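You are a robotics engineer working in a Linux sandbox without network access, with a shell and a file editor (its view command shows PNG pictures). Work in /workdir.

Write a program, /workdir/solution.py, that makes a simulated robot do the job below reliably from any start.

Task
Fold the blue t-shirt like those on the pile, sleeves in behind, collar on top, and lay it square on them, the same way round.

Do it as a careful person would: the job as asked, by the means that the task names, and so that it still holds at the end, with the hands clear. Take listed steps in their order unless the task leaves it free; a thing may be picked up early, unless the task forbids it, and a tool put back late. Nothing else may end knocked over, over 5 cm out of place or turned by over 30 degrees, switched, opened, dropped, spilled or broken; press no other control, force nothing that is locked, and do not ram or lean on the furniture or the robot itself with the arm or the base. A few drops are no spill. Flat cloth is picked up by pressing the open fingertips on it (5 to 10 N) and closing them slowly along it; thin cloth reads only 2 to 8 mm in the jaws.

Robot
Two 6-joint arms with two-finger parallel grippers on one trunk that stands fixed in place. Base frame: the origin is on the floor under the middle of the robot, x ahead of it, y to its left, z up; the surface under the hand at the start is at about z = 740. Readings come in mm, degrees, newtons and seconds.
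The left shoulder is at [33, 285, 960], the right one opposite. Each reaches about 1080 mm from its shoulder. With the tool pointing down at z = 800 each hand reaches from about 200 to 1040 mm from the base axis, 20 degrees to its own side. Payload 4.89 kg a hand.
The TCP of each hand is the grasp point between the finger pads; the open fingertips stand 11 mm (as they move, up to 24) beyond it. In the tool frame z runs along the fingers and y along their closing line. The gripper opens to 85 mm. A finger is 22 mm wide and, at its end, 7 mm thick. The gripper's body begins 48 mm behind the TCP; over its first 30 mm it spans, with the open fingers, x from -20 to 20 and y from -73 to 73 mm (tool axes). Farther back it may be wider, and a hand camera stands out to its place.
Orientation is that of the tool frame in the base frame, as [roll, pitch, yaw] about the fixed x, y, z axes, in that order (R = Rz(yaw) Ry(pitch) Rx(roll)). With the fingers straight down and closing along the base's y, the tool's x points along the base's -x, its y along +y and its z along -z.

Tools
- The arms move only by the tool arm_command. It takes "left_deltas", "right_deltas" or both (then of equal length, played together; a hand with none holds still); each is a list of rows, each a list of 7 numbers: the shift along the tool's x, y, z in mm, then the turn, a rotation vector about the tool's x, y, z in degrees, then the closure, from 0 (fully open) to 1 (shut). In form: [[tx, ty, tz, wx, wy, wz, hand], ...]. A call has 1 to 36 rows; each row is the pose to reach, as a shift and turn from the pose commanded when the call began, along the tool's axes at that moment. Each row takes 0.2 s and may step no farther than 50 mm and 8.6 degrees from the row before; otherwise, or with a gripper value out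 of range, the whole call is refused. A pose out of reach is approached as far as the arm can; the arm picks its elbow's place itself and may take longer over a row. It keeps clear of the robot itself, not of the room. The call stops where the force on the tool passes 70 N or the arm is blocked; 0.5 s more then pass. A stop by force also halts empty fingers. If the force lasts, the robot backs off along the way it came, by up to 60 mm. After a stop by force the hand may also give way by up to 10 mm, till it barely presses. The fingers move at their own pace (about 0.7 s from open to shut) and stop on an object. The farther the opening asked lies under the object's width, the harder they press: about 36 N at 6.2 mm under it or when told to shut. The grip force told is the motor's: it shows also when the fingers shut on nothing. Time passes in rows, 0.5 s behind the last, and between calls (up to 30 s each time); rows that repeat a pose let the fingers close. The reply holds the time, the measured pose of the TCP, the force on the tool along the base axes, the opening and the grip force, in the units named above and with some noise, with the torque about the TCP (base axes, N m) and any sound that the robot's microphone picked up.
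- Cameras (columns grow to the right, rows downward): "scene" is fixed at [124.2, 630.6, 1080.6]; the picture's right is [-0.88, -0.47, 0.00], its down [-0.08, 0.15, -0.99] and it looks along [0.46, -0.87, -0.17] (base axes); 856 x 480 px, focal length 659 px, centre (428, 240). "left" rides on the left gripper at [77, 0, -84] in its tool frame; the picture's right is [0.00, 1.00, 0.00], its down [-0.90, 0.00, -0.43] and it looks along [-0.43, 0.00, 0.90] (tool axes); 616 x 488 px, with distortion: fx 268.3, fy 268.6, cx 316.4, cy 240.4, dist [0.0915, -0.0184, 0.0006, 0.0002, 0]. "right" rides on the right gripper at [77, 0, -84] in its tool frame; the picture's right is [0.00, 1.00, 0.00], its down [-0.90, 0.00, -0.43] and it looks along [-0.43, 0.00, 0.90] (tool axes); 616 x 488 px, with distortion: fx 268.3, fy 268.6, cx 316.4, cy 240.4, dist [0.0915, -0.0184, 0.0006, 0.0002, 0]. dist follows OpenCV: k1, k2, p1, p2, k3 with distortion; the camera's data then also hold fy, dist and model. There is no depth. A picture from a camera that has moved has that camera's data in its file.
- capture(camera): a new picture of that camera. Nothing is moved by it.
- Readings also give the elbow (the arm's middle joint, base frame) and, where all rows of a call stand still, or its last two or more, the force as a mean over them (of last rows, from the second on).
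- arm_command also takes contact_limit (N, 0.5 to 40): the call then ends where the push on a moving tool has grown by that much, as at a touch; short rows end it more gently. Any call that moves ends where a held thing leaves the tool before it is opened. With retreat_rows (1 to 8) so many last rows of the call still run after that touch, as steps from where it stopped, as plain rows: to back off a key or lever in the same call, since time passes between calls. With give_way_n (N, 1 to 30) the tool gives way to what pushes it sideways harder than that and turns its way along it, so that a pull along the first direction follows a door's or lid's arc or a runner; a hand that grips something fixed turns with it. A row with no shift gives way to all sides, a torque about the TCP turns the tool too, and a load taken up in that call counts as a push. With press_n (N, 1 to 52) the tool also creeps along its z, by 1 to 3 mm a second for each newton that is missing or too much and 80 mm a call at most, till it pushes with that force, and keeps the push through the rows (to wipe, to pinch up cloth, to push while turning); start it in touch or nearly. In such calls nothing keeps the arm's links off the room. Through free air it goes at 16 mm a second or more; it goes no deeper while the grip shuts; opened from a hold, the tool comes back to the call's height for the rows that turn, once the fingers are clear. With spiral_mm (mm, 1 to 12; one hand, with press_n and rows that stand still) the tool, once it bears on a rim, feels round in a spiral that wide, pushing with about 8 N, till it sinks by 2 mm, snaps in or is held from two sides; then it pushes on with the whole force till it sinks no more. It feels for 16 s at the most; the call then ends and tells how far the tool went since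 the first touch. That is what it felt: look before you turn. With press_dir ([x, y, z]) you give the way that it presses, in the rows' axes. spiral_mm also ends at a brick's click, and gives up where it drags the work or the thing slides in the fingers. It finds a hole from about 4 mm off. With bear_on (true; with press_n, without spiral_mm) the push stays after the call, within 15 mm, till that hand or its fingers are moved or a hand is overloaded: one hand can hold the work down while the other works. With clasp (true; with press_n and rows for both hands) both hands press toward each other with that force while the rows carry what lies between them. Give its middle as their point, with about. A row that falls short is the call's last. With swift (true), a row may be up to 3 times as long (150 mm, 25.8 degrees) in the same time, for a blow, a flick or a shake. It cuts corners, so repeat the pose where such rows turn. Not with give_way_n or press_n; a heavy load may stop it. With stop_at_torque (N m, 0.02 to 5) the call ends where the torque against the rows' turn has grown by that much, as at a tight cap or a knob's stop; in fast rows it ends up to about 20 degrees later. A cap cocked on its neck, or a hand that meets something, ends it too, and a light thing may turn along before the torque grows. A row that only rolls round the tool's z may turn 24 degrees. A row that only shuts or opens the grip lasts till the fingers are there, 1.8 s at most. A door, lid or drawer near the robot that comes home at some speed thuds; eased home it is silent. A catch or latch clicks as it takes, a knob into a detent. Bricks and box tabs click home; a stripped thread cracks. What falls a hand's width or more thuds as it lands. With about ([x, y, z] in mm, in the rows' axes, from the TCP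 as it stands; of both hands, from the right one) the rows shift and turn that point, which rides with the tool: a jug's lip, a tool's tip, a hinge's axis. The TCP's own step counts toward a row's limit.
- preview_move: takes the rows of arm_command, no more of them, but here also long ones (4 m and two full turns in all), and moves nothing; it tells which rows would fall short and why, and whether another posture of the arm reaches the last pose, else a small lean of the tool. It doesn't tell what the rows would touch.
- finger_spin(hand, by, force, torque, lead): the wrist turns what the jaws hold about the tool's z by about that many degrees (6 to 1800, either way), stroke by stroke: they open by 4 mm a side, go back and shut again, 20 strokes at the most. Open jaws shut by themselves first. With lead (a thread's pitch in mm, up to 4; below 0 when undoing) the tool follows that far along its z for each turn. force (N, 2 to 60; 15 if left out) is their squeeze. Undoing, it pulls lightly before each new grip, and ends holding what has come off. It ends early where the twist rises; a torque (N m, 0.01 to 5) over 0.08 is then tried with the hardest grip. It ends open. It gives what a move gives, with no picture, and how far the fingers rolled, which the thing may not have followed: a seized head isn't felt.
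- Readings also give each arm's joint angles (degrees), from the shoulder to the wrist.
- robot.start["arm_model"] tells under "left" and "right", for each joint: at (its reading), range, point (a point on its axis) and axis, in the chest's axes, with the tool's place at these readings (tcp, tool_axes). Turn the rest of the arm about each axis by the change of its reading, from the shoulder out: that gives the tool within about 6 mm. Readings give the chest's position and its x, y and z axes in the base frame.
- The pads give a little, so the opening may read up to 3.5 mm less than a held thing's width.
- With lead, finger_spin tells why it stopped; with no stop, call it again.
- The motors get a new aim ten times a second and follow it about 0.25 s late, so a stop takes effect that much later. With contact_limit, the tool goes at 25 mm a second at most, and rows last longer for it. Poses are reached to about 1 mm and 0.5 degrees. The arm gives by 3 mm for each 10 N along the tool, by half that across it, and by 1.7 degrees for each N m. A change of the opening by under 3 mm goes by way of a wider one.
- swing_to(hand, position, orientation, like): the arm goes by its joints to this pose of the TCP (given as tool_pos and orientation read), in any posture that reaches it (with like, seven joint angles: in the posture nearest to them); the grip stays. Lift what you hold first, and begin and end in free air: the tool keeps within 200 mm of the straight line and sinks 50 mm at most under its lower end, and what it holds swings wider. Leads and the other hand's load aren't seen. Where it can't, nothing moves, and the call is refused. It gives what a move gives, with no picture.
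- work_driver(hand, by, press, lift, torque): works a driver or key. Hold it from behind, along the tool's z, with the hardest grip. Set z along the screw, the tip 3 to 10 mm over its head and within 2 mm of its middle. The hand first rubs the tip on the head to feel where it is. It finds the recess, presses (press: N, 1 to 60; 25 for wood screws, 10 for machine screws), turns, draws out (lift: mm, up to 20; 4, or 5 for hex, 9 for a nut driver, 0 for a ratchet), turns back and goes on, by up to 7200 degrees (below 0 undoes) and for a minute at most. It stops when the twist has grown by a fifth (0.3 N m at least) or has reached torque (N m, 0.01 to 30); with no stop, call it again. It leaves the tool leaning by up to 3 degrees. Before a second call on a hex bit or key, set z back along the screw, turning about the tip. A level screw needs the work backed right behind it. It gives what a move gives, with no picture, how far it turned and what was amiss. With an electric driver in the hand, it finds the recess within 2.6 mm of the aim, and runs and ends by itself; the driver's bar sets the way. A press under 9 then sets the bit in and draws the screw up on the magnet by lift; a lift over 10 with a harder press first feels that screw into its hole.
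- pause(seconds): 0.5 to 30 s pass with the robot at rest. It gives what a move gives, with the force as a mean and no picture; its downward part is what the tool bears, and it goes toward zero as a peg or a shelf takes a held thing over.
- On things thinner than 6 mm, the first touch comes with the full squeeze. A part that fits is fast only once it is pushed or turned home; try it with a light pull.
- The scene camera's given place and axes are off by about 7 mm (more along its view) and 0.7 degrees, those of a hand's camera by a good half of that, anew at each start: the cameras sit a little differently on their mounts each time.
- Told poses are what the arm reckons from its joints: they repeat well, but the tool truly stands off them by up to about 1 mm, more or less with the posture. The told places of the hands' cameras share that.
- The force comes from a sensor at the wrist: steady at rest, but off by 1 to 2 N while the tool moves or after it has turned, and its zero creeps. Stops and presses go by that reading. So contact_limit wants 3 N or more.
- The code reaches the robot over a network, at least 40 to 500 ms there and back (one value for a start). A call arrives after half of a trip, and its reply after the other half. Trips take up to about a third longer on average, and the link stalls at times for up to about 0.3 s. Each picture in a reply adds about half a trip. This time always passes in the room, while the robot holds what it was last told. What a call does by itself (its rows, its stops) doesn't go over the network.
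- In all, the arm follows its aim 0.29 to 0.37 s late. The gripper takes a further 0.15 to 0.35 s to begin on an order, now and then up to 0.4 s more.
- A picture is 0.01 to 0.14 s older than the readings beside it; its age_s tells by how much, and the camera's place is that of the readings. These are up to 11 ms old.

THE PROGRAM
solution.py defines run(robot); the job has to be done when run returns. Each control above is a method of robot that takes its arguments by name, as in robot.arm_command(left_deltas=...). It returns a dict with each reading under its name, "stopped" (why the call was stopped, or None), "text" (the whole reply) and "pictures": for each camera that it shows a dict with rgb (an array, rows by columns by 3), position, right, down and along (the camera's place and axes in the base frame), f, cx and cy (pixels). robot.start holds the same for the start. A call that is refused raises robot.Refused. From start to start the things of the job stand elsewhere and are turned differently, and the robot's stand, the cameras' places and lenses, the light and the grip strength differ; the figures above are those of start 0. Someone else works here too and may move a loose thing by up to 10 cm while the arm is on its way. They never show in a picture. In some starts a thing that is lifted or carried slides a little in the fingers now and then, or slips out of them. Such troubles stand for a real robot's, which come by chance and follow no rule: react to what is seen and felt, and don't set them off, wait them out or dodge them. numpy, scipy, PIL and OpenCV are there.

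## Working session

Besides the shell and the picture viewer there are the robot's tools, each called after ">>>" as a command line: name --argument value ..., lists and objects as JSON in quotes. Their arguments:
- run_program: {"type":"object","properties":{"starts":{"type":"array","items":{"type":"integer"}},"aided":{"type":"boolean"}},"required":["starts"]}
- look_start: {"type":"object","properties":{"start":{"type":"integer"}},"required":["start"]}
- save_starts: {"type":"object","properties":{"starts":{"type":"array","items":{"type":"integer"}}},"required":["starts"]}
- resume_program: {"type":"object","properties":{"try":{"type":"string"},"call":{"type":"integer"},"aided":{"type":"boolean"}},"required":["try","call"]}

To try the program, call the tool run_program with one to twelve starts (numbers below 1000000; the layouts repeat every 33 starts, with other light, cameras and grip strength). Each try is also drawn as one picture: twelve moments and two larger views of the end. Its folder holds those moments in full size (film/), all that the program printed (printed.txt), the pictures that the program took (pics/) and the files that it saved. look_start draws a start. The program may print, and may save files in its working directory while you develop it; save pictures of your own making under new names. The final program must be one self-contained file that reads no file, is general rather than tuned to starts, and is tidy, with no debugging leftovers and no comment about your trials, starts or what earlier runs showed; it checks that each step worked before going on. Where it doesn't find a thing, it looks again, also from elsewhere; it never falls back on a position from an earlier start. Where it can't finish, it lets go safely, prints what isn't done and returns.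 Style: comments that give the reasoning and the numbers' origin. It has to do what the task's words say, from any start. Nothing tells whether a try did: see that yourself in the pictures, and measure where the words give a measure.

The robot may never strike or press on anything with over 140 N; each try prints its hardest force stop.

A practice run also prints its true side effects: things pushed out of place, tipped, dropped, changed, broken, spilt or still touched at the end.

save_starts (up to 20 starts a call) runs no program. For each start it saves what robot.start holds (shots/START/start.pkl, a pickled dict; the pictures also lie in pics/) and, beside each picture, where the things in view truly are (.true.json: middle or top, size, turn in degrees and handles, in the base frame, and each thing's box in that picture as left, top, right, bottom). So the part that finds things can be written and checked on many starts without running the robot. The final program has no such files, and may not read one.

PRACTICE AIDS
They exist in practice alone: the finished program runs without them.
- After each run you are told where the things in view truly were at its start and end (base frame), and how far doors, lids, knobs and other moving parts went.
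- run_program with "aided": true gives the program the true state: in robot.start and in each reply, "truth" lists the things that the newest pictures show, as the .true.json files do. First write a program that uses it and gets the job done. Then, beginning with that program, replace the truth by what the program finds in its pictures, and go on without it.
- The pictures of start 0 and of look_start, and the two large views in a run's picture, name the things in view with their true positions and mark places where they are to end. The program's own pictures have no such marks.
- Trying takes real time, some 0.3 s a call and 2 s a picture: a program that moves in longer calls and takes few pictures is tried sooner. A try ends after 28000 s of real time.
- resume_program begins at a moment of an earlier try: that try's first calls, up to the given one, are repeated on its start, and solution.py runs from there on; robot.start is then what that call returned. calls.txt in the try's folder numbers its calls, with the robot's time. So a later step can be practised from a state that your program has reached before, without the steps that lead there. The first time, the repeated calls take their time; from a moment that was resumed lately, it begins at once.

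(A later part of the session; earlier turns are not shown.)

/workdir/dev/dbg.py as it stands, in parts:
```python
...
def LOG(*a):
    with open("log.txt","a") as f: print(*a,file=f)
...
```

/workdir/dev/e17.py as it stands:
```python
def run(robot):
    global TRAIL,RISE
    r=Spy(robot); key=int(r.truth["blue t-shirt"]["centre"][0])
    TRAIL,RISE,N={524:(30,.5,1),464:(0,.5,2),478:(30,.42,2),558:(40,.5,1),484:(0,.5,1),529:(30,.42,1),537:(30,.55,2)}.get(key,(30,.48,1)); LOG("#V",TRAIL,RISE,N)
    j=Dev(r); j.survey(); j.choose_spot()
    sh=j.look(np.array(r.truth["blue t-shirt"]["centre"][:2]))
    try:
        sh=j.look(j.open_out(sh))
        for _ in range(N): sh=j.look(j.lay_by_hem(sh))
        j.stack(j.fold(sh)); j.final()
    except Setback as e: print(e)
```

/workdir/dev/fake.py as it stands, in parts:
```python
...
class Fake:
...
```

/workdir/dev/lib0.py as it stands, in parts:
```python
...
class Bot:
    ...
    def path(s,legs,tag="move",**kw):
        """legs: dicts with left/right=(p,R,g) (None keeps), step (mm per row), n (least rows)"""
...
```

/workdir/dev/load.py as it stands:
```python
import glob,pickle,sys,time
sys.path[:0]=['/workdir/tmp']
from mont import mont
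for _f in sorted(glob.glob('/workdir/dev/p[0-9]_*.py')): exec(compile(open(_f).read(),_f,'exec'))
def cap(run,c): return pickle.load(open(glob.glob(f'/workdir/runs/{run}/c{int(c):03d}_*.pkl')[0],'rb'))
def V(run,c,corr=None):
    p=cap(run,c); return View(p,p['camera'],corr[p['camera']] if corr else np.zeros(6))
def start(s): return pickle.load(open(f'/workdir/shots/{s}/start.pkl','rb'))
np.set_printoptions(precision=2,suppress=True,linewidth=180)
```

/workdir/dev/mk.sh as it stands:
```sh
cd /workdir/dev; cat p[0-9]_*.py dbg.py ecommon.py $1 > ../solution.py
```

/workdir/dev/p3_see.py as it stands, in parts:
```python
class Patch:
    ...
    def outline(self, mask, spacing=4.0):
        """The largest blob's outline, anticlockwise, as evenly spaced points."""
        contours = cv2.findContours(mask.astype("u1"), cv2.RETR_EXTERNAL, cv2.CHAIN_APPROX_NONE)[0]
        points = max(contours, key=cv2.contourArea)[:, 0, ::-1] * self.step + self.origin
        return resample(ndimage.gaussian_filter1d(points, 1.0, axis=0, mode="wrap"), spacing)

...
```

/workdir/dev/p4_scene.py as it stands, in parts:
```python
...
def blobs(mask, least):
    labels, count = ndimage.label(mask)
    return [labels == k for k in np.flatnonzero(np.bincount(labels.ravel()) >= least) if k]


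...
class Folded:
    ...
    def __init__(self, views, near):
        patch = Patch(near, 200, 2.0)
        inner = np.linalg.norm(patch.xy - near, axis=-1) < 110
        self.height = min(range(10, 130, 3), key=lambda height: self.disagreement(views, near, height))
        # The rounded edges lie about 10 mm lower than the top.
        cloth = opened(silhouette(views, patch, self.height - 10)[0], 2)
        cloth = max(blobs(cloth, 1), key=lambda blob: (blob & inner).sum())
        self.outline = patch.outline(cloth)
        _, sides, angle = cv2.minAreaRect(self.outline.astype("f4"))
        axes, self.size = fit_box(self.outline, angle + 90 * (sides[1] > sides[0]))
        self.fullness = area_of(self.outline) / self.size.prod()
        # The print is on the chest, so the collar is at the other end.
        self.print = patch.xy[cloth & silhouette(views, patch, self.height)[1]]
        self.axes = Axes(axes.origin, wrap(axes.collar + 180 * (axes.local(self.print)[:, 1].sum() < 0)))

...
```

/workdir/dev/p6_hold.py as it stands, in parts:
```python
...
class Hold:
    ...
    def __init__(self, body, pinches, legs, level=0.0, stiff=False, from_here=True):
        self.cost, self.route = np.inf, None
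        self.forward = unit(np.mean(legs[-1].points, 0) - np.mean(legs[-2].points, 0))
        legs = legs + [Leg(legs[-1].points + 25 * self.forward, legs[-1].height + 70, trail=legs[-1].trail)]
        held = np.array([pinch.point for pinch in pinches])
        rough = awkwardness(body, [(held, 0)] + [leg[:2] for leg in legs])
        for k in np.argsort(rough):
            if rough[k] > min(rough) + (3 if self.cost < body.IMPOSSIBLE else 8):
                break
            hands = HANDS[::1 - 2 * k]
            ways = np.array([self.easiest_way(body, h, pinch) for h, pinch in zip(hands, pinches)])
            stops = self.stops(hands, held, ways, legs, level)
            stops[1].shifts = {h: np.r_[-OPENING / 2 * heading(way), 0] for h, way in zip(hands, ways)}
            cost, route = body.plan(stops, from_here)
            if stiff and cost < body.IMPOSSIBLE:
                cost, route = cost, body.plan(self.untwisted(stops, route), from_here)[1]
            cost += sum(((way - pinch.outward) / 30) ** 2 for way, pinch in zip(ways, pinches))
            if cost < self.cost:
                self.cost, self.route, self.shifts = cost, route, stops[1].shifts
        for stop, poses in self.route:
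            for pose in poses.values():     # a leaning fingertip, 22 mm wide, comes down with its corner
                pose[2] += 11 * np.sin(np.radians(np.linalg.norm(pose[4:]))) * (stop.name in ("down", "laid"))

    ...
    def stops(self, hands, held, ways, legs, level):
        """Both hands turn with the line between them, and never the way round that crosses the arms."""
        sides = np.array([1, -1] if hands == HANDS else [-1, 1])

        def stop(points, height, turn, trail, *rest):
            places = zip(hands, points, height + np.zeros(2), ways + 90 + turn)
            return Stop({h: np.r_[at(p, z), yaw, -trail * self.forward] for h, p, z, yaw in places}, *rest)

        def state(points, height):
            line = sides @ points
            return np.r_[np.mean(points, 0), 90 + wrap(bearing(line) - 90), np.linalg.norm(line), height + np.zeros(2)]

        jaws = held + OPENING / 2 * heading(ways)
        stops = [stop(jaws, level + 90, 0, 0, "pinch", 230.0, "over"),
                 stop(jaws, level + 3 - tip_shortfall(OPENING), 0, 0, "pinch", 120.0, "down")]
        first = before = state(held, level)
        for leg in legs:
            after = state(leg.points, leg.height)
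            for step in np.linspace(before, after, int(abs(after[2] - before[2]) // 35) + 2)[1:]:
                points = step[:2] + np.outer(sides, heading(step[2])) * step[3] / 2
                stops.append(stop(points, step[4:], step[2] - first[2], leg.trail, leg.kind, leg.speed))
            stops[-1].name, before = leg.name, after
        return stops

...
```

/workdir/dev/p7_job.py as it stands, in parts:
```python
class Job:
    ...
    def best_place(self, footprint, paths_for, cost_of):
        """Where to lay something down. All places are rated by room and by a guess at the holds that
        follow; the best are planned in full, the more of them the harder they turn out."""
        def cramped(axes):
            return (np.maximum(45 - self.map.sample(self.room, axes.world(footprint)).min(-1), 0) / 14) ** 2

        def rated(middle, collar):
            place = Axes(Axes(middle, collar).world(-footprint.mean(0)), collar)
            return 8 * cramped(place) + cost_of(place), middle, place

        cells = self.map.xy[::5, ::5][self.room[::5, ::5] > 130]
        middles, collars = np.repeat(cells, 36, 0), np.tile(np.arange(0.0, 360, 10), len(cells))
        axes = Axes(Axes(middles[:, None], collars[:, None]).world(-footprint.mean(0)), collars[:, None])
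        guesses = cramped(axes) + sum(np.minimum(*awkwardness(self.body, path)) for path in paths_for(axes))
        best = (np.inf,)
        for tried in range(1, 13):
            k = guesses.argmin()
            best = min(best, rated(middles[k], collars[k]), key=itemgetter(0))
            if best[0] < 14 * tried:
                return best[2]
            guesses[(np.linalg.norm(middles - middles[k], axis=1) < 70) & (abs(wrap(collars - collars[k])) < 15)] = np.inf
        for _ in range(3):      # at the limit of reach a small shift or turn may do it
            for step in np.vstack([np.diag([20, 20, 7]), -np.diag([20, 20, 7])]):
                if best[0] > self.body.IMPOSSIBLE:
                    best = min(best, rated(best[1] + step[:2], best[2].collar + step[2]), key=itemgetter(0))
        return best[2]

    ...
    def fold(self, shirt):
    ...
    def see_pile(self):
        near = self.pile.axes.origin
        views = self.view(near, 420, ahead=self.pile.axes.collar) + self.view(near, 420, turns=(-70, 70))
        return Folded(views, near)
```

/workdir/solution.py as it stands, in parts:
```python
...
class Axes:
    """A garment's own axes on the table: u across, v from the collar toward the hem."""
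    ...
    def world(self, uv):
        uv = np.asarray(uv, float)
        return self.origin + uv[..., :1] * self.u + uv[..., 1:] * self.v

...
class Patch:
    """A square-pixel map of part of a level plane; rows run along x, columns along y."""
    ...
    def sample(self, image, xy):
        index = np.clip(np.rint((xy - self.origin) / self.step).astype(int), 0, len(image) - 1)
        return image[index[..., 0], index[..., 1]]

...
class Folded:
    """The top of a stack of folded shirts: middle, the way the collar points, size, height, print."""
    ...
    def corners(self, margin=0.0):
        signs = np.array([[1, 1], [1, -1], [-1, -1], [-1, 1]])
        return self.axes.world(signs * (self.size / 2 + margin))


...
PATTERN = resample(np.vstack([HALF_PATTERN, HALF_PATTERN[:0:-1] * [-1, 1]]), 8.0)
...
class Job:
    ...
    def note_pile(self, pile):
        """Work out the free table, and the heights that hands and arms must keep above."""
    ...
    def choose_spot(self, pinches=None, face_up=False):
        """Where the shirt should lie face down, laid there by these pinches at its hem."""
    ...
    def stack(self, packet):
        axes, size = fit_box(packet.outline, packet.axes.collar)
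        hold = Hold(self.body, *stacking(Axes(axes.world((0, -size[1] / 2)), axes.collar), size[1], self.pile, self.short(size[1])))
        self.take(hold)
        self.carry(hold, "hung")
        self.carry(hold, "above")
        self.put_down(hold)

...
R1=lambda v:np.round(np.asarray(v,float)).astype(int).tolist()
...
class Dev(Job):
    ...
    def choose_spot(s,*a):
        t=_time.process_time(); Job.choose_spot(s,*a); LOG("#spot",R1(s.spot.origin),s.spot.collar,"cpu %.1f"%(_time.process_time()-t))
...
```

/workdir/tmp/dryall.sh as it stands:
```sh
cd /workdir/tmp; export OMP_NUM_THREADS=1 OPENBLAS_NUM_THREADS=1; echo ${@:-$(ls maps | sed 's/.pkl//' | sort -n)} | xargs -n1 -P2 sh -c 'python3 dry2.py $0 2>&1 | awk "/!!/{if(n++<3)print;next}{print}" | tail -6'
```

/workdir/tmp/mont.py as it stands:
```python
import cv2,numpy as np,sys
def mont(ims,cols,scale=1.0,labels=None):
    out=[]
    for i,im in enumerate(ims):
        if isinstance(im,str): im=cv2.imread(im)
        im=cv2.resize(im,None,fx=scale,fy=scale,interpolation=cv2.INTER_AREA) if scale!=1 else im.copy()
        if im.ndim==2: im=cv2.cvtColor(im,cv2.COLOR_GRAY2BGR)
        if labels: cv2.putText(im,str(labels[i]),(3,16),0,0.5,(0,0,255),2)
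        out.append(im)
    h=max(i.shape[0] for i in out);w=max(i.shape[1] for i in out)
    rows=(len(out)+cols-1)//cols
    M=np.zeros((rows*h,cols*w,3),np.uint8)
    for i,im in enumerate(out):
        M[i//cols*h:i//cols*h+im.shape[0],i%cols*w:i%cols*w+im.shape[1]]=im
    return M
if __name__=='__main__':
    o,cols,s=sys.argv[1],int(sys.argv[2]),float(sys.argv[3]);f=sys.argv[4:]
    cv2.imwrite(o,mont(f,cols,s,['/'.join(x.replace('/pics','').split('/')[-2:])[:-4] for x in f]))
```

```bash
cd /workdir/tmp; cat > spots.py <<'E'
"""spots.py layouts...: draw table, pile, heap and the chosen spot"""
import sys,os; sys.path[:0]=['/workdir','/workdir/dev','/workdir/tmp']
import solution as S,fake,numpy as np,pickle
from solution import *
from mont import mont
os.chdir('/tmp'); ims=[];L=[]
for n in map(int,sys.argv[1:]):
    M=pickle.load(open(f'/workdir/tmp/maps/{n}.pkl','rb')); j=Job(fake.Fake(n,vars(S)))
    j.map=Patch(M['c'],800,4.); j.top=M['top']; p=Folded.__new__(Folded); vars(p).update(M['pile']); p.axes=Axes(*p.axes); j.note_pile(p)
    fc=j.fold_cost; T=[]
    def f(pl): c=fc(pl); T.append((R1(pl.origin),round(pl.collar),round(c),round(j.map.sample(j.room,pl.world(PATTERN)).min()))); return c
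    j.fold_cost=f; j.choose_spot(); print(n,R1(p.axes.origin),round(p.axes.collar),T[:6])
    xy=np.stack(np.meshgrid(np.arange(1400,-50,-4.),np.arange(900,-900,-4.),indexing='ij'),-1); px=lambda q:np.rint(np.stack([(900-q[...,1])/4,(1400-q[...,0])/4],-1)).astype('i4')
    im=np.dstack([j.map.sample(j.top,xy)*150+50]*3).astype('u1').copy()
    cv2.polylines(im,[px(p.corners())],True,(255,0,0),2); cv2.line(im,px(p.axes.origin),px(p.axes.world((0,-115))),(255,0,0),2)
    cv2.polylines(im,[px(M['heap'])],True,(0,140,0),1); cv2.polylines(im,[px(j.spot.world(PATTERN))],True,(0,0,255),2)
    for y in(420,-420):
        for r in(10,920,1060): cv2.circle(im,px(np.array([60,y])),r//4,(0,200,200) if y>0 else (200,0,200),1)
    ims.append(im);L.append(str(n))
cv2.imwrite('/workdir/tmp/a.png',mont(ims,4,1,L))
E
rm -f a.png; python3 spots.py 6 7 24 2 10 15 22 31 14 29 0 30 | sed 's/np.int64//g'
```

```text
6 [510, 74] 5 [([559, -514], 250, 43, 28), ([699, -374], 250, 60, 20), ([475, -457], 230, 39, 8), ([612, -487], 270, 48, 20), ([845, -234], 0, 49, 34)]
7 [508, 251] 53 [([875, 137], 40, 45, 16), ([659, -219], 250, 47, 23), ([575, -162], 230, 33, 4), ([916, -146], 330, 48, 16), ([985, -19], 0, 47, -4), ([932, 73], 20, 46, -4)]
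24 [537, 63] 19 [([321, -326], 200, 28, 27), ([445, -457], 230, 35, 4), ([555, -478], 240, 39, 12), ([814, -274], 0, 43, 36)]
2 [605, -46] 41 [([1001, -165], 20, 98, -43), ([804, 352], 100, 2087, -43), ([804, -407], 260, 1120, -45), ([708, -458], 250, 1099, -54), ([881, -350], 270, 3120, -37), ([1041, 50], 340, 99, -59)]
10 [572, 134] 29 [([802, -305], 260, 1114, -14), ([707, -255], 250, 1064, -41), ([859, 378], 90, 2150, -25), ([984, 71], 30, 87, -17), ([623, -198], 230, 53, -39), ([1069, -38], 10, 101, -23)]
15 [750, 432] -12 [([798, 274], 80, 86, 4), ([1014, 64], 0, 6202, 24), ([798, -145], 280, 99, -4), ([764, 274], 100, 98, 4), ([778, -225], 280, 82, -20), ([1011, 107], 350, 16149, 4)]
22 [478, 528] 35 [([585, 435], 120, 75, -4), ([694, 480], 100, 99, -4), ([734, 420], 100, 100, -20), ([961, 214], 350, 10636, -4), ([625, 355], 120, 77, -31), ([916, 104], 330, 2181, -4)]
31 [849, 276] -6 [([853, -300], 280, 112, 8), ([1049, -90], 0, 10040, 12), ([816, -383], 270, 1112, -20), ([799, -300], 260, 105, -16), ([1009, -30], 0, 4220, -37), ([833, 139], 80, 104, -16)]
14 [409, 0] -6 [([574, -403], 240, 28, 30), ([684, -368], 260, 34, 40), ([534, -463], 240, 35, 27)]
29 [613, 474] 50 [([719, 499], 110, 2744, -71), ([1031, 186], 340, 7667, -71), ([814, 468], 100, 5953, -74), ([1071, 126], 340, 2747, -85), ([725, 423], 120, 5653, -59), ([791, 512], 90, 8581, -102)]
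0 [497, 308] -2 [([466, -194], 220, 19, 32), ([582, -262], 240, 27, 43), ([592, 132], 100, 22, 32)]
30 [542, 167] 2 [([493, -422], 240, 26, 36), ([417, -355], 220, 22, 24), ([380, -251], 200, 21, 39)]
```

View /workdir/tmp/a.png

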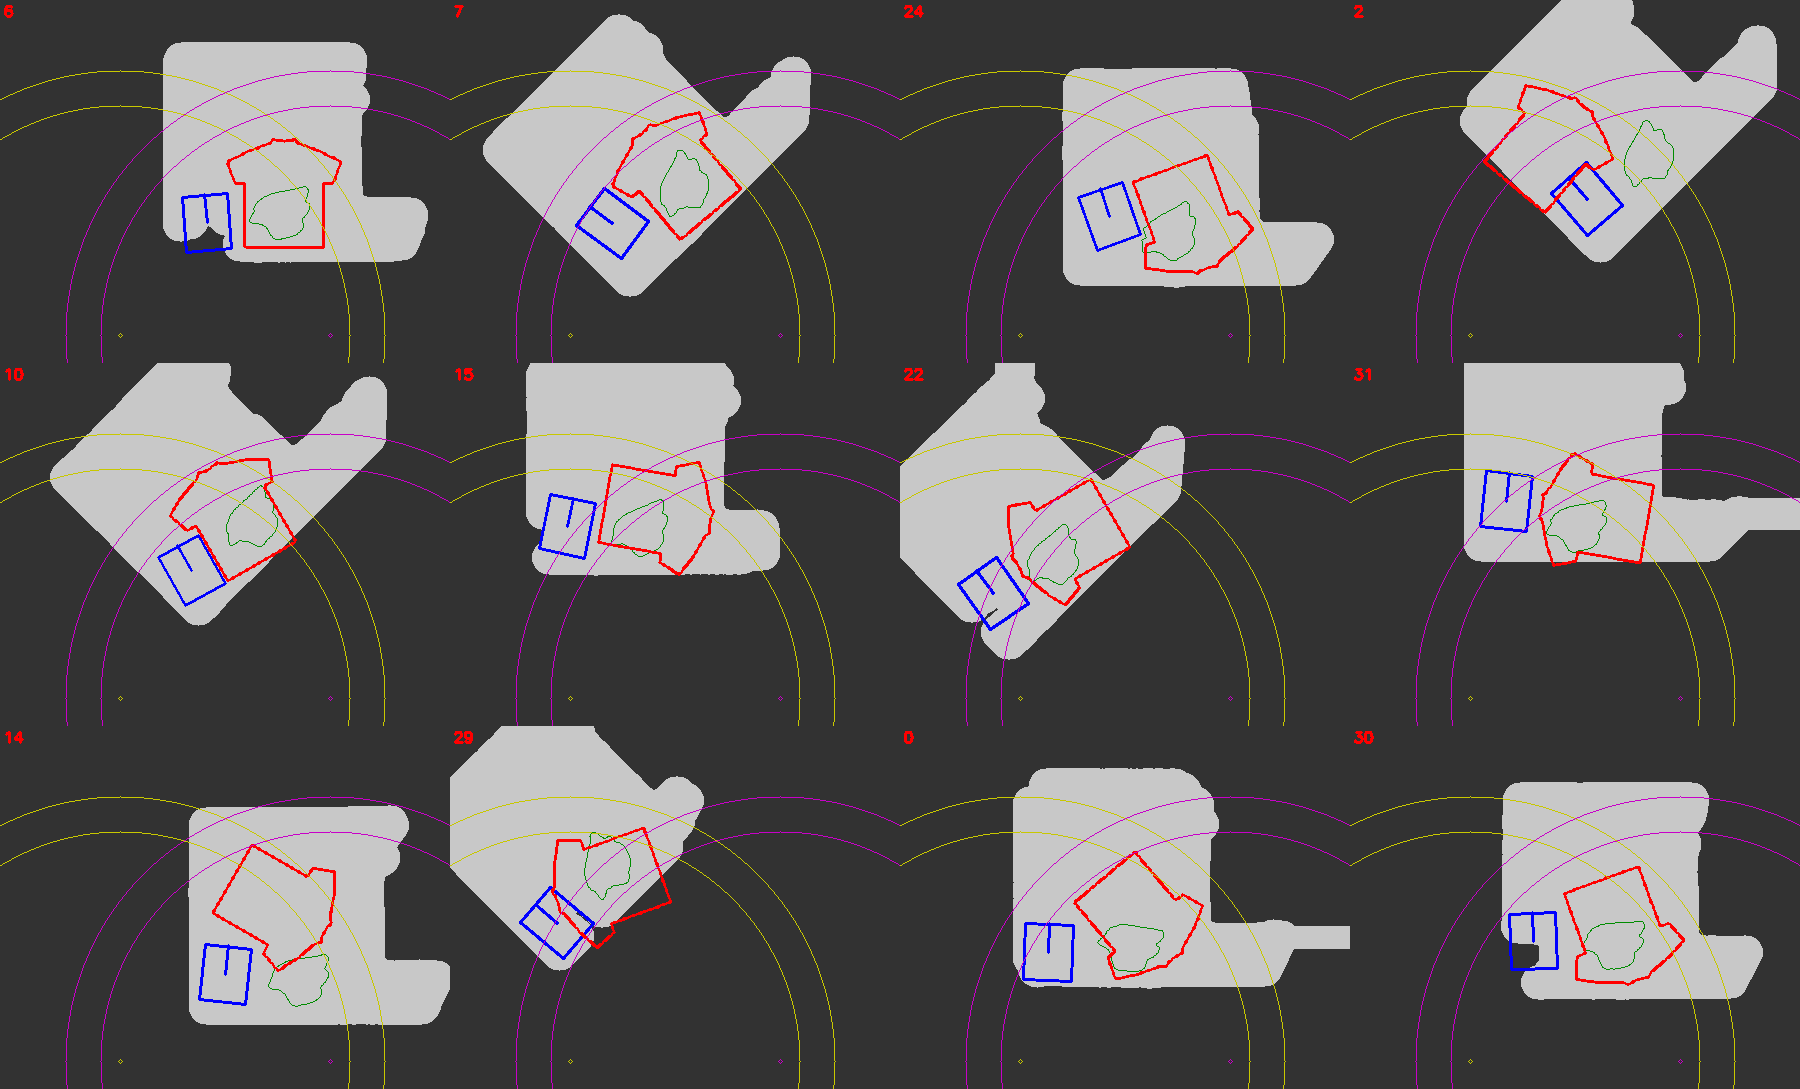

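```bash
cd /workdir; python3 - <<'E'
s=open('dev/p6_hold.py').read()
s=s.replace("cost += sum(((way - pinch.outward) / 30) ** 2 for way, pinch in zip(ways, pinches))","cost += 2 * rough[k] + sum(((way - pinch.outward) / 30) ** 2 for way, pinch in zip(ways, pinches))")
s=s.replace("// 35) + 2)","// 22) + 2)")
open('dev/p6_hold.py','w').write(s)
s=open('dev/p7_job.py').read()
s=s.replace("if best[0] < 14 * tried:","if best[0] < 16 * tried:")
open('dev/p7_job.py','w').write(s)
s=open('dev/p4_scene.py').read()
s=s.replace("""        cloth = max(blobs(cloth, 1), key=lambda blob: (blob & inner).sum())
        self.outline = patch.outline(cloth)
""","""        cloth = max(blobs(cloth, 1), key=lambda blob: (blob & inner).sum())
        self.outline = patch.outline(cloth)
""")
open('dev/p4_scene.py','w').write(s)
s=open('dev/e17.py').read()
s=s.replace("        j.stack(j.fold(sh))","        j.note_pile(j.see_pile()); p=j.pile; LOG('#pile2',R1(p.axes.origin),round(p.axes.collar,1),R1(p.size),p.height)\n        j.stack(j.fold(sh))")
open('dev/e17.py','w').write(s)
E
sh dev/mk.sh e17.py; sh tmp/dryall.sh 6 7 24 10 15 22 0| sed 's/np.int64//g'
```

```text
7 13s [875, 137] 40.0 cpu 4.9 [895, 137] 40.0 cpu 4.2 14.5 7.7 3.4 11.4 13.4 42.9 t=133.6
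  !! gap -23 row 11 of 16 balls ((19), (8)) ['stack', 'carry', 'carry', 'go']
6 15s [559, -514] 250.0 cpu 4.7 [845, -234] 0.0 cpu 5.2 5.3 6.4 9.2 12.2 13.8 62.3 t=136.2
24 9s [321, -326] 200.0 cpu 2.8 [321, -326] 200.0 cpu 2.5 9.6 3.7 11.8 6.2 8.5 5.8 t=135.6
10 20s [984, 71] 30.0 cpu 8.5 [982, 82] 40.0 cpu 8.1 34.4 27.2 7.0 48.1 21.2 63.8 t=136.8
15 21s [798, 274] 80.0 cpu 9.0 [798, -145] 280.0 cpu 8.0 19.7 14.0 12.4 3.3 20.7 73.1 t=138.0
0 7s [466, -194] 220.0 cpu 1.6 [466, -194] 220.0 cpu 1.5 6.4 8.8 4.1 2.2 7.3 6.7 t=132.6
22 18s [585, 435] 120.0 cpu 7.7 [585, 435] 120.0 cpu 7.2 18.9 9.1 4.0 16.7 12.5 55.5 t=136.8
```

>>> run_program --starts '[99,100,103,105,111,116,129,106,114,121,113,123]' --aided true

```text
start 99: the program ran to its end; ended at 215 s after 118 calls; force stops 0; side effects: none; picture: runs/023_start99/film.png
truly, at the start (base frame, mm): blue t-shirt middle [524.0, -29.0, 766.0], its own corners (two of the hem, then the upper outer ends) [[538.0, -41.0, 741.0], [527.0, 25.0, 741.0], [520.0, 66.0, 745.0], [559.0, -121.0, 741.0]], the middle of its top edge [565.0, 79.0, 741.0], 24% lying open; folded blue t-shirt middle [499.0, 308.0, 792.0], turned -93.0 degrees; folded blue t-shirt middle [503.0, 299.0, 771.0], turned -92.0 degrees; folded blue t-shirt middle [508.0, 303.0, 750.0], turned -95.0 degrees
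truly, at the end (base frame, mm): blue t-shirt middle [493.0, 300.0, 820.0], its own corners (two of the hem, then the upper outer ends) [[593.0, 349.0, 815.0], [575.0, 234.0, 815.0], [534.0, 280.0, 823.0], [519.0, 255.0, 825.0]], the middle of its top edge [599.0, 278.0, 804.0], 26% lying open; folded blue t-shirt middle [499.0, 308.0, 792.0], turned -93.0 degrees; folded blue t-shirt middle [503.0, 299.0, 771.0], turned -92.0 degrees; folded blue t-shirt middle [508.0, 303.0, 750.0], turned -95.0 degrees

start 100: the program ran to its end; ended at 243 s after 136 calls; force stops 0; side effects: none; picture: runs/023_start100/film.png
truly, at the start (base frame, mm): blue t-shirt middle [464.0, -84.0, 766.0], its own corners (two of the hem, then the upper outer ends) [[480.0, -95.0, 741.0], [461.0, -31.0, 741.0], [447.0, 9.0, 745.0], [511.0, -171.0, 741.0]], the middle of its top edge [490.0, 28.0, 741.0], 24% lying open; folded blue t-shirt middle [423.0, 244.0, 792.0], turned -101.0 degrees; touch-up case middle [685.0, -495.0, 755.0], turned -90.0 degrees; folded blue t-shirt middle [425.0, 229.0, 771.0], turned -100.0 degrees; folded blue t-shirt middle [431.0, 236.0, 750.0], turned -103.0 degrees
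truly, at the end (base frame, mm): blue t-shirt middle [416.0, 248.0, 820.0], its own corners (two of the hem, then the upper outer ends) [[514.0, 299.0, 812.0], [453.0, 177.0, 816.0], [470.0, 242.0, 806.0], [464.0, 289.0, 826.0]], the middle of its top edge [540.0, 229.0, 802.0], 28% lying open; folded blue t-shirt middle [423.0, 244.0, 792.0], turned -101.0 degrees; folded blue t-shirt middle [425.0, 229.0, 771.0], turned -100.0 degrees; folded blue t-shirt middle [431.0, 236.0, 750.0], turned -103.0 degrees

start 103: the program ran to its end; ended at 243 s after 131 calls; force stops 0; side effects: none; picture: runs/023_start103/film.png
truly, at the start (base frame, mm): blue t-shirt middle [478.0, -126.0, 766.0], its own corners (two of the hem, then the upper outer ends) [[496.0, -131.0, 741.0], [456.0, -77.0, 741.0], [430.0, -44.0, 745.0], [552.0, -192.0, 741.0]], the middle of its top edge [465.0, -12.0, 741.0], 24% lying open; folded blue t-shirt middle [462.0, 179.0, 792.0], turned -95.0 degrees; folded blue t-shirt middle [465.0, 169.0, 771.0], turned -94.0 degrees; touch-up case middle [735.0, -545.0, 755.0], turned -90.0 degrees; folded blue t-shirt middle [471.0, 173.0, 750.0], turned -96.0 degrees; shoe brush middle [625.0, -695.0, 757.0], turned 2.0 degrees; cream jar middle [735.0, -702.0, 758.0], turned -90.0 degrees
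truly, at the end (base frame, mm): blue t-shirt middle [448.0, 187.0, 820.0], its own corners (two of the hem, then the upper outer ends) [[484.0, 229.0, 809.0], [501.0, 107.0, 804.0], [552.0, 166.0, 803.0], [463.0, 231.0, 821.0]], the middle of its top edge [578.0, 220.0, 803.0], 29% lying open; folded blue t-shirt middle [462.0, 179.0, 792.0], turned -95.0 degrees; folded blue t-shirt middle [465.0, 169.0, 771.0], turned -94.0 degrees; folded blue t-shirt middle [471.0, 173.0, 750.0], turned -96.0 degrees

start 105: the program ran to its end; ended at 56 s after 25 calls; force stops 0; side effects: gift tee is still touched; picture: runs/023_start105/film.png
truly, at the start (base frame, mm): blue t-shirt middle [558.0, -231.0, 766.0], its own corners (two of the hem, then the upper outer ends) [[576.0, -237.0, 741.0], [541.0, -180.0, 741.0], [518.0, -145.0, 745.0], [625.0, -303.0, 741.0]], the middle of its top edge [555.0, -116.0, 741.0], 24% lying open; folded blue t-shirt middle [512.0, 73.0, 792.0], turned -86.0 degrees; folded blue t-shirt middle [519.0, 70.0, 771.0], turned -85.0 degrees; folded blue t-shirt middle [524.0, 75.0, 750.0], turned -88.0 degrees; touch-up case middle [785.0, -645.0, 755.0], turned -90.0 degrees; shoe brush middle [675.0, -795.0, 757.0], turned 2.0 degrees
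truly, at the end (base frame, mm): blue t-shirt middle [558.0, -231.0, 763.0], its own corners (two of the hem, then the upper outer ends) [[576.0, -237.0, 741.0], [541.0, -182.0, 741.0], [519.0, -149.0, 741.0], [625.0, -307.0, 740.0]], the middle of its top edge [554.0, -106.0, 743.0], 24% lying open; folded blue t-shirt middle [519.0, 70.0, 771.0], turned -85.0 degrees; folded blue t-shirt middle [512.0, 73.0, 792.0], turned -86.0 degrees; folded blue t-shirt middle [524.0, 75.0, 750.0], turned -88.0 degrees; touch-up case middle [785.0, -645.0, 755.0], turned -90.0 degrees
a hand holds no cloth

start 111: the program ran to its end; ended at 214 s after 120 calls; force stops 0; side effects: none; picture: runs/023_start111/film.png
truly, at the start (base frame, mm): blue t-shirt middle [484.0, -65.0, 766.0], its own corners (two of the hem, then the upper outer ends) [[503.0, -63.0, 741.0], [449.0, -25.0, 741.0], [414.0, -1.0, 745.0], [574.0, -105.0, 741.0]], the middle of its top edge [437.0, 40.0, 741.0], 24% lying open; folded blue t-shirt middle [454.0, 257.0, 792.0], turned -90.0 degrees; folded blue t-shirt middle [460.0, 251.0, 771.0], turned -89.0 degrees; touch-up case middle [685.0, -495.0, 755.0], turned -90.0 degrees; folded blue t-shirt middle [463.0, 255.0, 750.0], turned -92.0 degrees; cream jar middle [685.0, -652.0, 758.0], turned -90.0 degrees; shoe brush middle [575.0, -645.0, 757.0], turned 2.0 degrees; wax crayon middle [705.0, -727.0, 766.0], turned -90.0 degrees; wax crayon middle [657.0, -727.0, 766.0], turned -90.0 degrees; wax crayon middle [609.0, -727.0, 766.0], turned -90.0 degrees
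truly, at the end (base frame, mm): blue t-shirt middle [440.0, 250.0, 818.0], its own corners (two of the hem, then the upper outer ends) [[515.0, 348.0, 816.0], [495.0, 208.0, 804.0], [456.0, 194.0, 822.0], [505.0, 236.0, 807.0]], the middle of its top edge [574.0, 252.0, 800.0], 31% lying open; folded blue t-shirt middle [454.0, 257.0, 792.0], turned -90.0 degrees; folded blue t-shirt middle [460.0, 251.0, 771.0], turned -89.0 degrees; folded blue t-shirt middle [463.0, 255.0, 750.0], turned -92.0 degrees

start 116: the program ran to its end; ended at 244 s after 121 calls; force stops 0; side effects: none; picture: runs/023_start116/film.png
truly, at the start (base frame, mm): blue t-shirt middle [529.0, -119.0, 766.0], its own corners (two of the hem, then the upper outer ends) [[547.0, -124.0, 741.0], [510.0, -69.0, 741.0], [487.0, -34.0, 745.0], [599.0, -189.0, 741.0]], the middle of its top edge [523.0, -4.0, 741.0], 24% lying open; folded blue t-shirt middle [460.0, 124.0, 792.0], turned -94.0 degrees; folded blue t-shirt middle [463.0, 115.0, 771.0], turned -93.0 degrees; folded blue t-shirt middle [469.0, 118.0, 750.0], turned -95.0 degrees; touch-up case middle [735.0, -595.0, 755.0], turned -90.0 degrees; shoe brush middle [625.0, -745.0, 757.0], turned 2.0 degrees; cream jar middle [735.0, -752.0, 758.0], turned -90.0 degrees
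truly, at the end (base frame, mm): blue t-shirt middle [443.0, 121.0, 815.0], its own corners (two of the hem, then the upper outer ends) [[487.0, 188.0, 821.0], [418.0, 57.0, 806.0], [523.0, 38.0, 809.0], [460.0, 215.0, 820.0]], the middle of its top edge [596.0, 161.0, 803.0], 36% lying open; folded blue t-shirt middle [460.0, 124.0, 792.0], turned -94.0 degrees; folded blue t-shirt middle [463.0, 115.0, 771.0], turned -93.0 degrees; folded blue t-shirt middle [469.0, 118.0, 750.0], turned -95.0 degrees

start 129: the program ran to its end; ended at 253 s after 131 calls; force stops 0; side effects: none; picture: runs/023_start129/film.png
truly, at the start (base frame, mm): blue t-shirt middle [537.0, -164.0, 766.0], its own corners (two of the hem, then the upper outer ends) [[554.0, -173.0, 741.0], [528.0, -111.0, 741.0], [512.0, -72.0, 745.0], [592.0, -246.0, 741.0]], the middle of its top edge [553.0, -50.0, 741.0], 24% lying open; folded blue t-shirt middle [543.0, 168.0, 792.0], turned -89.0 degrees; folded blue t-shirt middle [549.0, 163.0, 771.0], turned -88.0 degrees; folded blue t-shirt middle [552.0, 167.0, 750.0], turned -91.0 degrees; touch-up case middle [735.0, -595.0, 755.0], turned -90.0 degrees
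truly, at the end (base frame, mm): blue t-shirt middle [525.0, 168.0, 820.0], its own corners (two of the hem, then the upper outer ends) [[599.0, 222.0, 804.0], [587.0, 132.0, 804.0], [576.0, 127.0, 815.0], [553.0, 179.0, 810.0]], the middle of its top edge [649.0, 153.0, 804.0], 26% lying open; folded blue t-shirt middle [543.0, 168.0, 792.0], turned -89.0 degrees; folded blue t-shirt middle [549.0, 163.0, 771.0], turned -88.0 degrees; folded blue t-shirt middle [552.0, 167.0, 750.0], turned -91.0 degrees

start 106: the program ran to its end; ended at 234 s after 111 calls; force stops 1, the hardest at 81 N; side effects: none; picture: runs/023_start106/film.png
truly, at the start (base frame, mm): blue t-shirt middle [666.0, -31.0, 766.0], its own corners (two of the hem, then the upper outer ends) [[682.0, -20.0, 741.0], [616.0, -13.0, 741.0], [574.0, -9.0, 745.0], [765.0, -22.0, 741.0]], the middle of its top edge [574.0, 38.0, 741.0], 24% lying open; folded blue t-shirt middle [508.0, 252.0, 792.0], turned -38.0 degrees; folded blue t-shirt middle [513.0, 255.0, 771.0], turned -37.0 degrees; folded blue t-shirt middle [513.0, 263.0, 750.0], turned -40.0 degrees
truly, at the end (base frame, mm): blue t-shirt middle [503.0, 252.0, 815.0], its own corners (two of the hem, then the upper outer ends) [[470.0, 346.0, 762.0], [597.0, 243.0, 810.0], [581.0, 262.0, 818.0], [500.0, 353.0, 803.0]], the middle of its top edge [588.0, 348.0, 789.0], 32% lying open; folded blue t-shirt middle [508.0, 252.0, 792.0], turned -38.0 degrees; folded blue t-shirt middle [513.0, 255.0, 771.0], turned -37.0 degrees; folded blue t-shirt middle [513.0, 263.0, 750.0], turned -40.0 degrees
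a move fell short (stopped in row 21 (right hand): the force on the tool passed its limit at 81 N (the readings are from after the stop) (hand on the other arm); the commanded pose is now the measured one)

start 114: the program ran to its end; ended at 202 s after 96 calls; force stops 0; side effects: gift tee is still touched; picture: runs/023_start114/film.png
truly, at the start (base frame, mm): blue t-shirt middle [742.0, 133.0, 766.0], its own corners (two of the hem, then the upper outer ends) [[761.0, 130.0, 741.0], [717.0, 179.0, 741.0], [688.0, 210.0, 745.0], [821.0, 73.0, 741.0]], the middle of its top edge [719.0, 245.0, 741.0], 24% lying open; folded blue t-shirt middle [752.0, 432.0, 792.0], turned -103.0 degrees; folded blue t-shirt middle [754.0, 419.0, 771.0], turned -102.0 degrees; folded blue t-shirt middle [760.0, 425.0, 750.0], turned -105.0 degrees
truly, at the end (base frame, mm): blue t-shirt middle [791.0, -67.0, 755.0], its own corners (two of the hem, then the upper outer ends) [[806.0, -188.0, 747.0], [844.0, -110.0, 773.0], [911.0, -52.0, 741.0], [679.0, -59.0, 743.0]], the middle of its top edge [814.0, -181.0, 745.0], 27% lying open; touch-up case middle [985.0, -295.0, 755.0], turned -90.0 degrees; folded blue t-shirt middle [754.0, 419.0, 771.0], turned -102.0 degrees; folded blue t-shirt middle [760.0, 425.0, 750.0], turned -105.0 degrees; folded blue t-shirt middle [752.0, 432.0, 792.0], turned -103.0 degrees; shoe brush middle [875.0, -445.0, 757.0], turned 2.0 degrees
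a hand holds no cloth

start 121: the program ran to its end; ended at 234 s after 120 calls; force stops 0; side effects: none; picture: runs/023_start121/film.png
truly, at the start (base frame, mm): blue t-shirt middle [629.0, 281.0, 766.0], its own corners (two of the hem, then the upper outer ends) [[647.0, 285.0, 741.0], [590.0, 318.0, 741.0], [553.0, 339.0, 745.0], [722.0, 249.0, 741.0]], the middle of its top edge [572.0, 381.0, 741.0], 24% lying open; folded blue t-shirt middle [479.0, 528.0, 792.0], turned -56.0 degrees; folded blue t-shirt middle [491.0, 519.0, 771.0], turned -54.0 degrees
truly, at the end (base frame, mm): blue t-shirt middle [470.0, 526.0, 818.0], its own corners (two of the hem, then the upper outer ends) [[480.0, 624.0, 807.0], [524.0, 537.0, 814.0], [587.0, 520.0, 816.0], [497.0, 581.0, 803.0]], the middle of its top edge [571.0, 613.0, 799.0], 34% lying open; folded blue t-shirt middle [479.0, 528.0, 792.0], turned -56.0 degrees; folded blue t-shirt middle [491.0, 519.0, 771.0], turned -54.0 degrees; folded blue t-shirt middle [491.0, 528.0, 750.0], turned -57.0 degrees

start 113: the program ran to its end; ended at 261 s after 118 calls; force stops 0; side effects: none; picture: runs/023_start113/film.png
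truly, at the start (base frame, mm): blue t-shirt middle [394.0, -306.0, 766.0], its own corners (two of the hem, then the upper outer ends) [[411.0, -313.0, 741.0], [379.0, -255.0, 741.0], [359.0, -218.0, 745.0], [457.0, -382.0, 741.0]], the middle of its top edge [397.0, -191.0, 741.0], 24% lying open; folded blue t-shirt middle [411.0, 0.0, 792.0], turned -97.0 degrees; folded blue t-shirt middle [413.0, -13.0, 771.0], turned -96.0 degrees; folded blue t-shirt middle [419.0, -9.0, 750.0], turned -99.0 degrees; touch-up case middle [635.0, -745.0, 755.0], turned -90.0 degrees
truly, at the end (base frame, mm): blue t-shirt middle [405.0, 0.0, 818.0], its own corners (two of the hem, then the upper outer ends) [[499.0, 46.0, 807.0], [456.0, -30.0, 806.0], [424.0, -73.0, 817.0], [440.0, 26.0, 809.0]], the middle of its top edge [530.0, -16.0, 798.0], 29% lying open; folded blue t-shirt middle [411.0, 0.0, 792.0], turned -97.0 degrees; folded blue t-shirt middle [413.0, -13.0, 771.0], turned -96.0 degrees; folded blue t-shirt middle [419.0, -9.0, 750.0], turned -99.0 degrees

start 123: the program ran to its end; ended at 230 s after 123 calls; force stops 1, the hardest at 70 N; side effects: none; picture: runs/023_start123/film.png
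truly, at the start (base frame, mm): blue t-shirt middle [473.0, -185.0, 766.0], its own corners (two of the hem, then the upper outer ends) [[492.0, -185.0, 741.0], [441.0, -142.0, 741.0], [409.0, -115.0, 745.0], [559.0, -233.0, 741.0]], the middle of its top edge [435.0, -76.0, 741.0], 24% lying open; folded blue t-shirt middle [538.0, 64.0, 792.0], turned -72.0 degrees; folded blue t-shirt middle [544.0, 58.0, 771.0], turned -71.0 degrees; folded blue t-shirt middle [548.0, 68.0, 750.0], turned -74.0 degrees; touch-up case middle [685.0, -645.0, 755.0], turned -90.0 degrees; shoe brush middle [575.0, -795.0, 757.0], turned 2.0 degrees; sole rubber middle [545.0, -870.0, 756.0], turned -94.0 degrees; cream jar middle [685.0, -802.0, 758.0], turned -90.0 degrees
truly, at the end (base frame, mm): blue t-shirt middle [519.0, 51.0, 822.0], its own corners (two of the hem, then the upper outer ends) [[604.0, 101.0, 804.0], [580.0, 48.0, 810.0], [586.0, -3.0, 804.0], [545.0, 75.0, 828.0]], the middle of its top edge [588.0, 146.0, 804.0], 25% lying open; folded blue t-shirt middle [538.0, 64.0, 792.0], turned -72.0 degrees; folded blue t-shirt middle [544.0, 58.0, 771.0], turned -71.0 degrees; folded blue t-shirt middle [548.0, 68.0, 750.0], turned -74.0 degrees
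```

```bash
cd /workdir/tmp; rm -f a.png; python3 seq.py a.png 250 7 1,-4,-3,-2,-1,f,s 023_start{99,100,103,111,116,129}; for s in 99 100 103 111 116 129 113 123 121; do echo "== $s"; grep -E "^#(V|pile|final|width|taut)" ../runs/023_start$s/log.txt | tr '\n' ' ' | sed 's/#width//g'; echo; done
```

```text
== 99
#V 30 0.5 1 #pile [497, 307] -1.8 [183, 221] 55  [7.1, 4.0] #taut 224 272 False  [2.1, 3.6] #taut 254 308 False #pile2 [497, 307] -2.5 [184, 219] 58  [3.1, 3.6]  [2.7, 3.6]  [7.6, 6.3]  [7.6, 7.1] #final [-7, 3] ang -4.1 [181, 209] h 94 full 0.77 print 1026 [21, 31] {'top_z': 842.0} 
== 100
#V 0 0.5 2 #pile [420, 245] -10.1 [182, 222] 58  [2.7, 3.4] #taut 225 273 False  [2.3, 2.7] #taut 253 292 True  [2.3, 2.7] #taut 249 305 True #pile2 [420, 244] -10.6 [185, 220] 58  [2.7, 2.7]  [1.9, 6.5]  [2.3, 1.5]  [6.1, 7.2] #final [6, 4] ang -0.9 [176, 218] h 97 full 0.82 print 1562 [17, 16] {'top_z': 843.0} 
== 103
#V 30 0.42 2 #pile [460, 178] -3.6 [182, 221] 58  [6.7, 2.9] #taut 223 274 False  [2.3, 2.9] #taut 256 306 True  [3.2, 3.2] #taut 260 300 True #pile2 [460, 178] -4.0 [186, 221] 58  [2.9, 3.5]  [2.9, 2.9]  [1.7, 3.5]  [6.7, 3.2] #final [3, 4] ang 2.6 [180, 235] h 94 full 0.78 print 935 [-23, 18] {'top_z': 844.0} 
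== 111
#V 0 0.5 1 #pile [452, 257] 1.2 [182, 221] 58  [2.3, 2.9] #taut 221 273 True  [2.9, 2.9] #taut 253 291 True #pile2 [452, 257] 0.4 [185, 220] 58  [2.3, 3.1]  [3.1, 3.6]  [2.3, 2.3]  [6.0, 7.3] #final [0, 3] ang -1.7 [193, 226] h 97 full 0.90 print 1937 [-3, 27] {'top_z': 843.0} 
== 116
#V 30 0.42 1 #pile [458, 113] -6.2 [206, 220] 64  [2.4, 2.4] #taut 208 255 False  [2.7, 2.4] #taut 258 297 True #pile2 [458, 123] -3.5 [184, 221] 61  [3.2, 3.2]  [2.7, 3.2]  [2.4, 1.6]  [3.5, 7.6] #final [-4, -6] ang -0.8 [208, 253] h 97 full 0.83 print 1634 [18, 19] {'top_z': 848.0} 
== 129
#V 30 0.55 2 #pile [540, 169] 1.7 [185, 223] 58  [2.8, 3.6] #taut 227 273 False  [2.8, 3.6] #taut 253 275 True  [2.4, 3.6] #taut 254 292 True #pile2 [540, 168] 1.1 [186, 221] 58  [2.8, 3.2]  [3.2, 3.2]  [2.8, 3.2]  [6.0, 7.2] #final [0, 3] ang -6.3 [181, 216] h 97 full 0.87 print 1645 [11, 26] {'top_z': 847.0} 
== 113
#V 30 0.48 1 #pile [409, 0] -6.5 [182, 221] 58  [3.1, 3.1] #taut 226 266 True  [2.3, 4.0] #taut 256 289 True #pile2 [409, 0] -7.1 [183, 218] 61  [2.7, 4.4]  [3.6, 6.7]  [3.1, 2.3]  [8.4, 8.4] #final [3, -2] ang 1.0 [186, 217] h 97 full 0.92 print 2024 [2, 20] {'top_z': 841.0} 
== 123
#V 30 0.48 1 #pile [535, 63] 18.9 [182, 223] 58  [3.6, 2.0] #taut 228 274 False  [2.3, 3.3] #taut 253 295 True #pile2 [536, 62] 17.8 [189, 219] 61  [2.6, 4.0]  [5.0, 2.0]  [2.6, 2.3]  [5.9, 8.2] #final [1, 11] ang 10.0 [176, 237] h 85 full 0.76 print 709 [-14, 37] {'top_z': 853.0} 
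== 121
#V 30 0.48 1 #pile [478, 527] 35.6 [184, 223] 55  [3.0, 1.9] #taut 225 272 False  [2.2, 3.3] #taut 254 282 True #pile2 [479, 527] 35.1 [184, 220] 58  [5.9, 3.0]  [2.2, 2.2]  [3.3, 1.9]  [6.3, 7.8] #final [8, 3] ang -0.3 [206, 235] h 97 full 0.87 print 1883 [4, 30] {'top_z': 840.0} 
```

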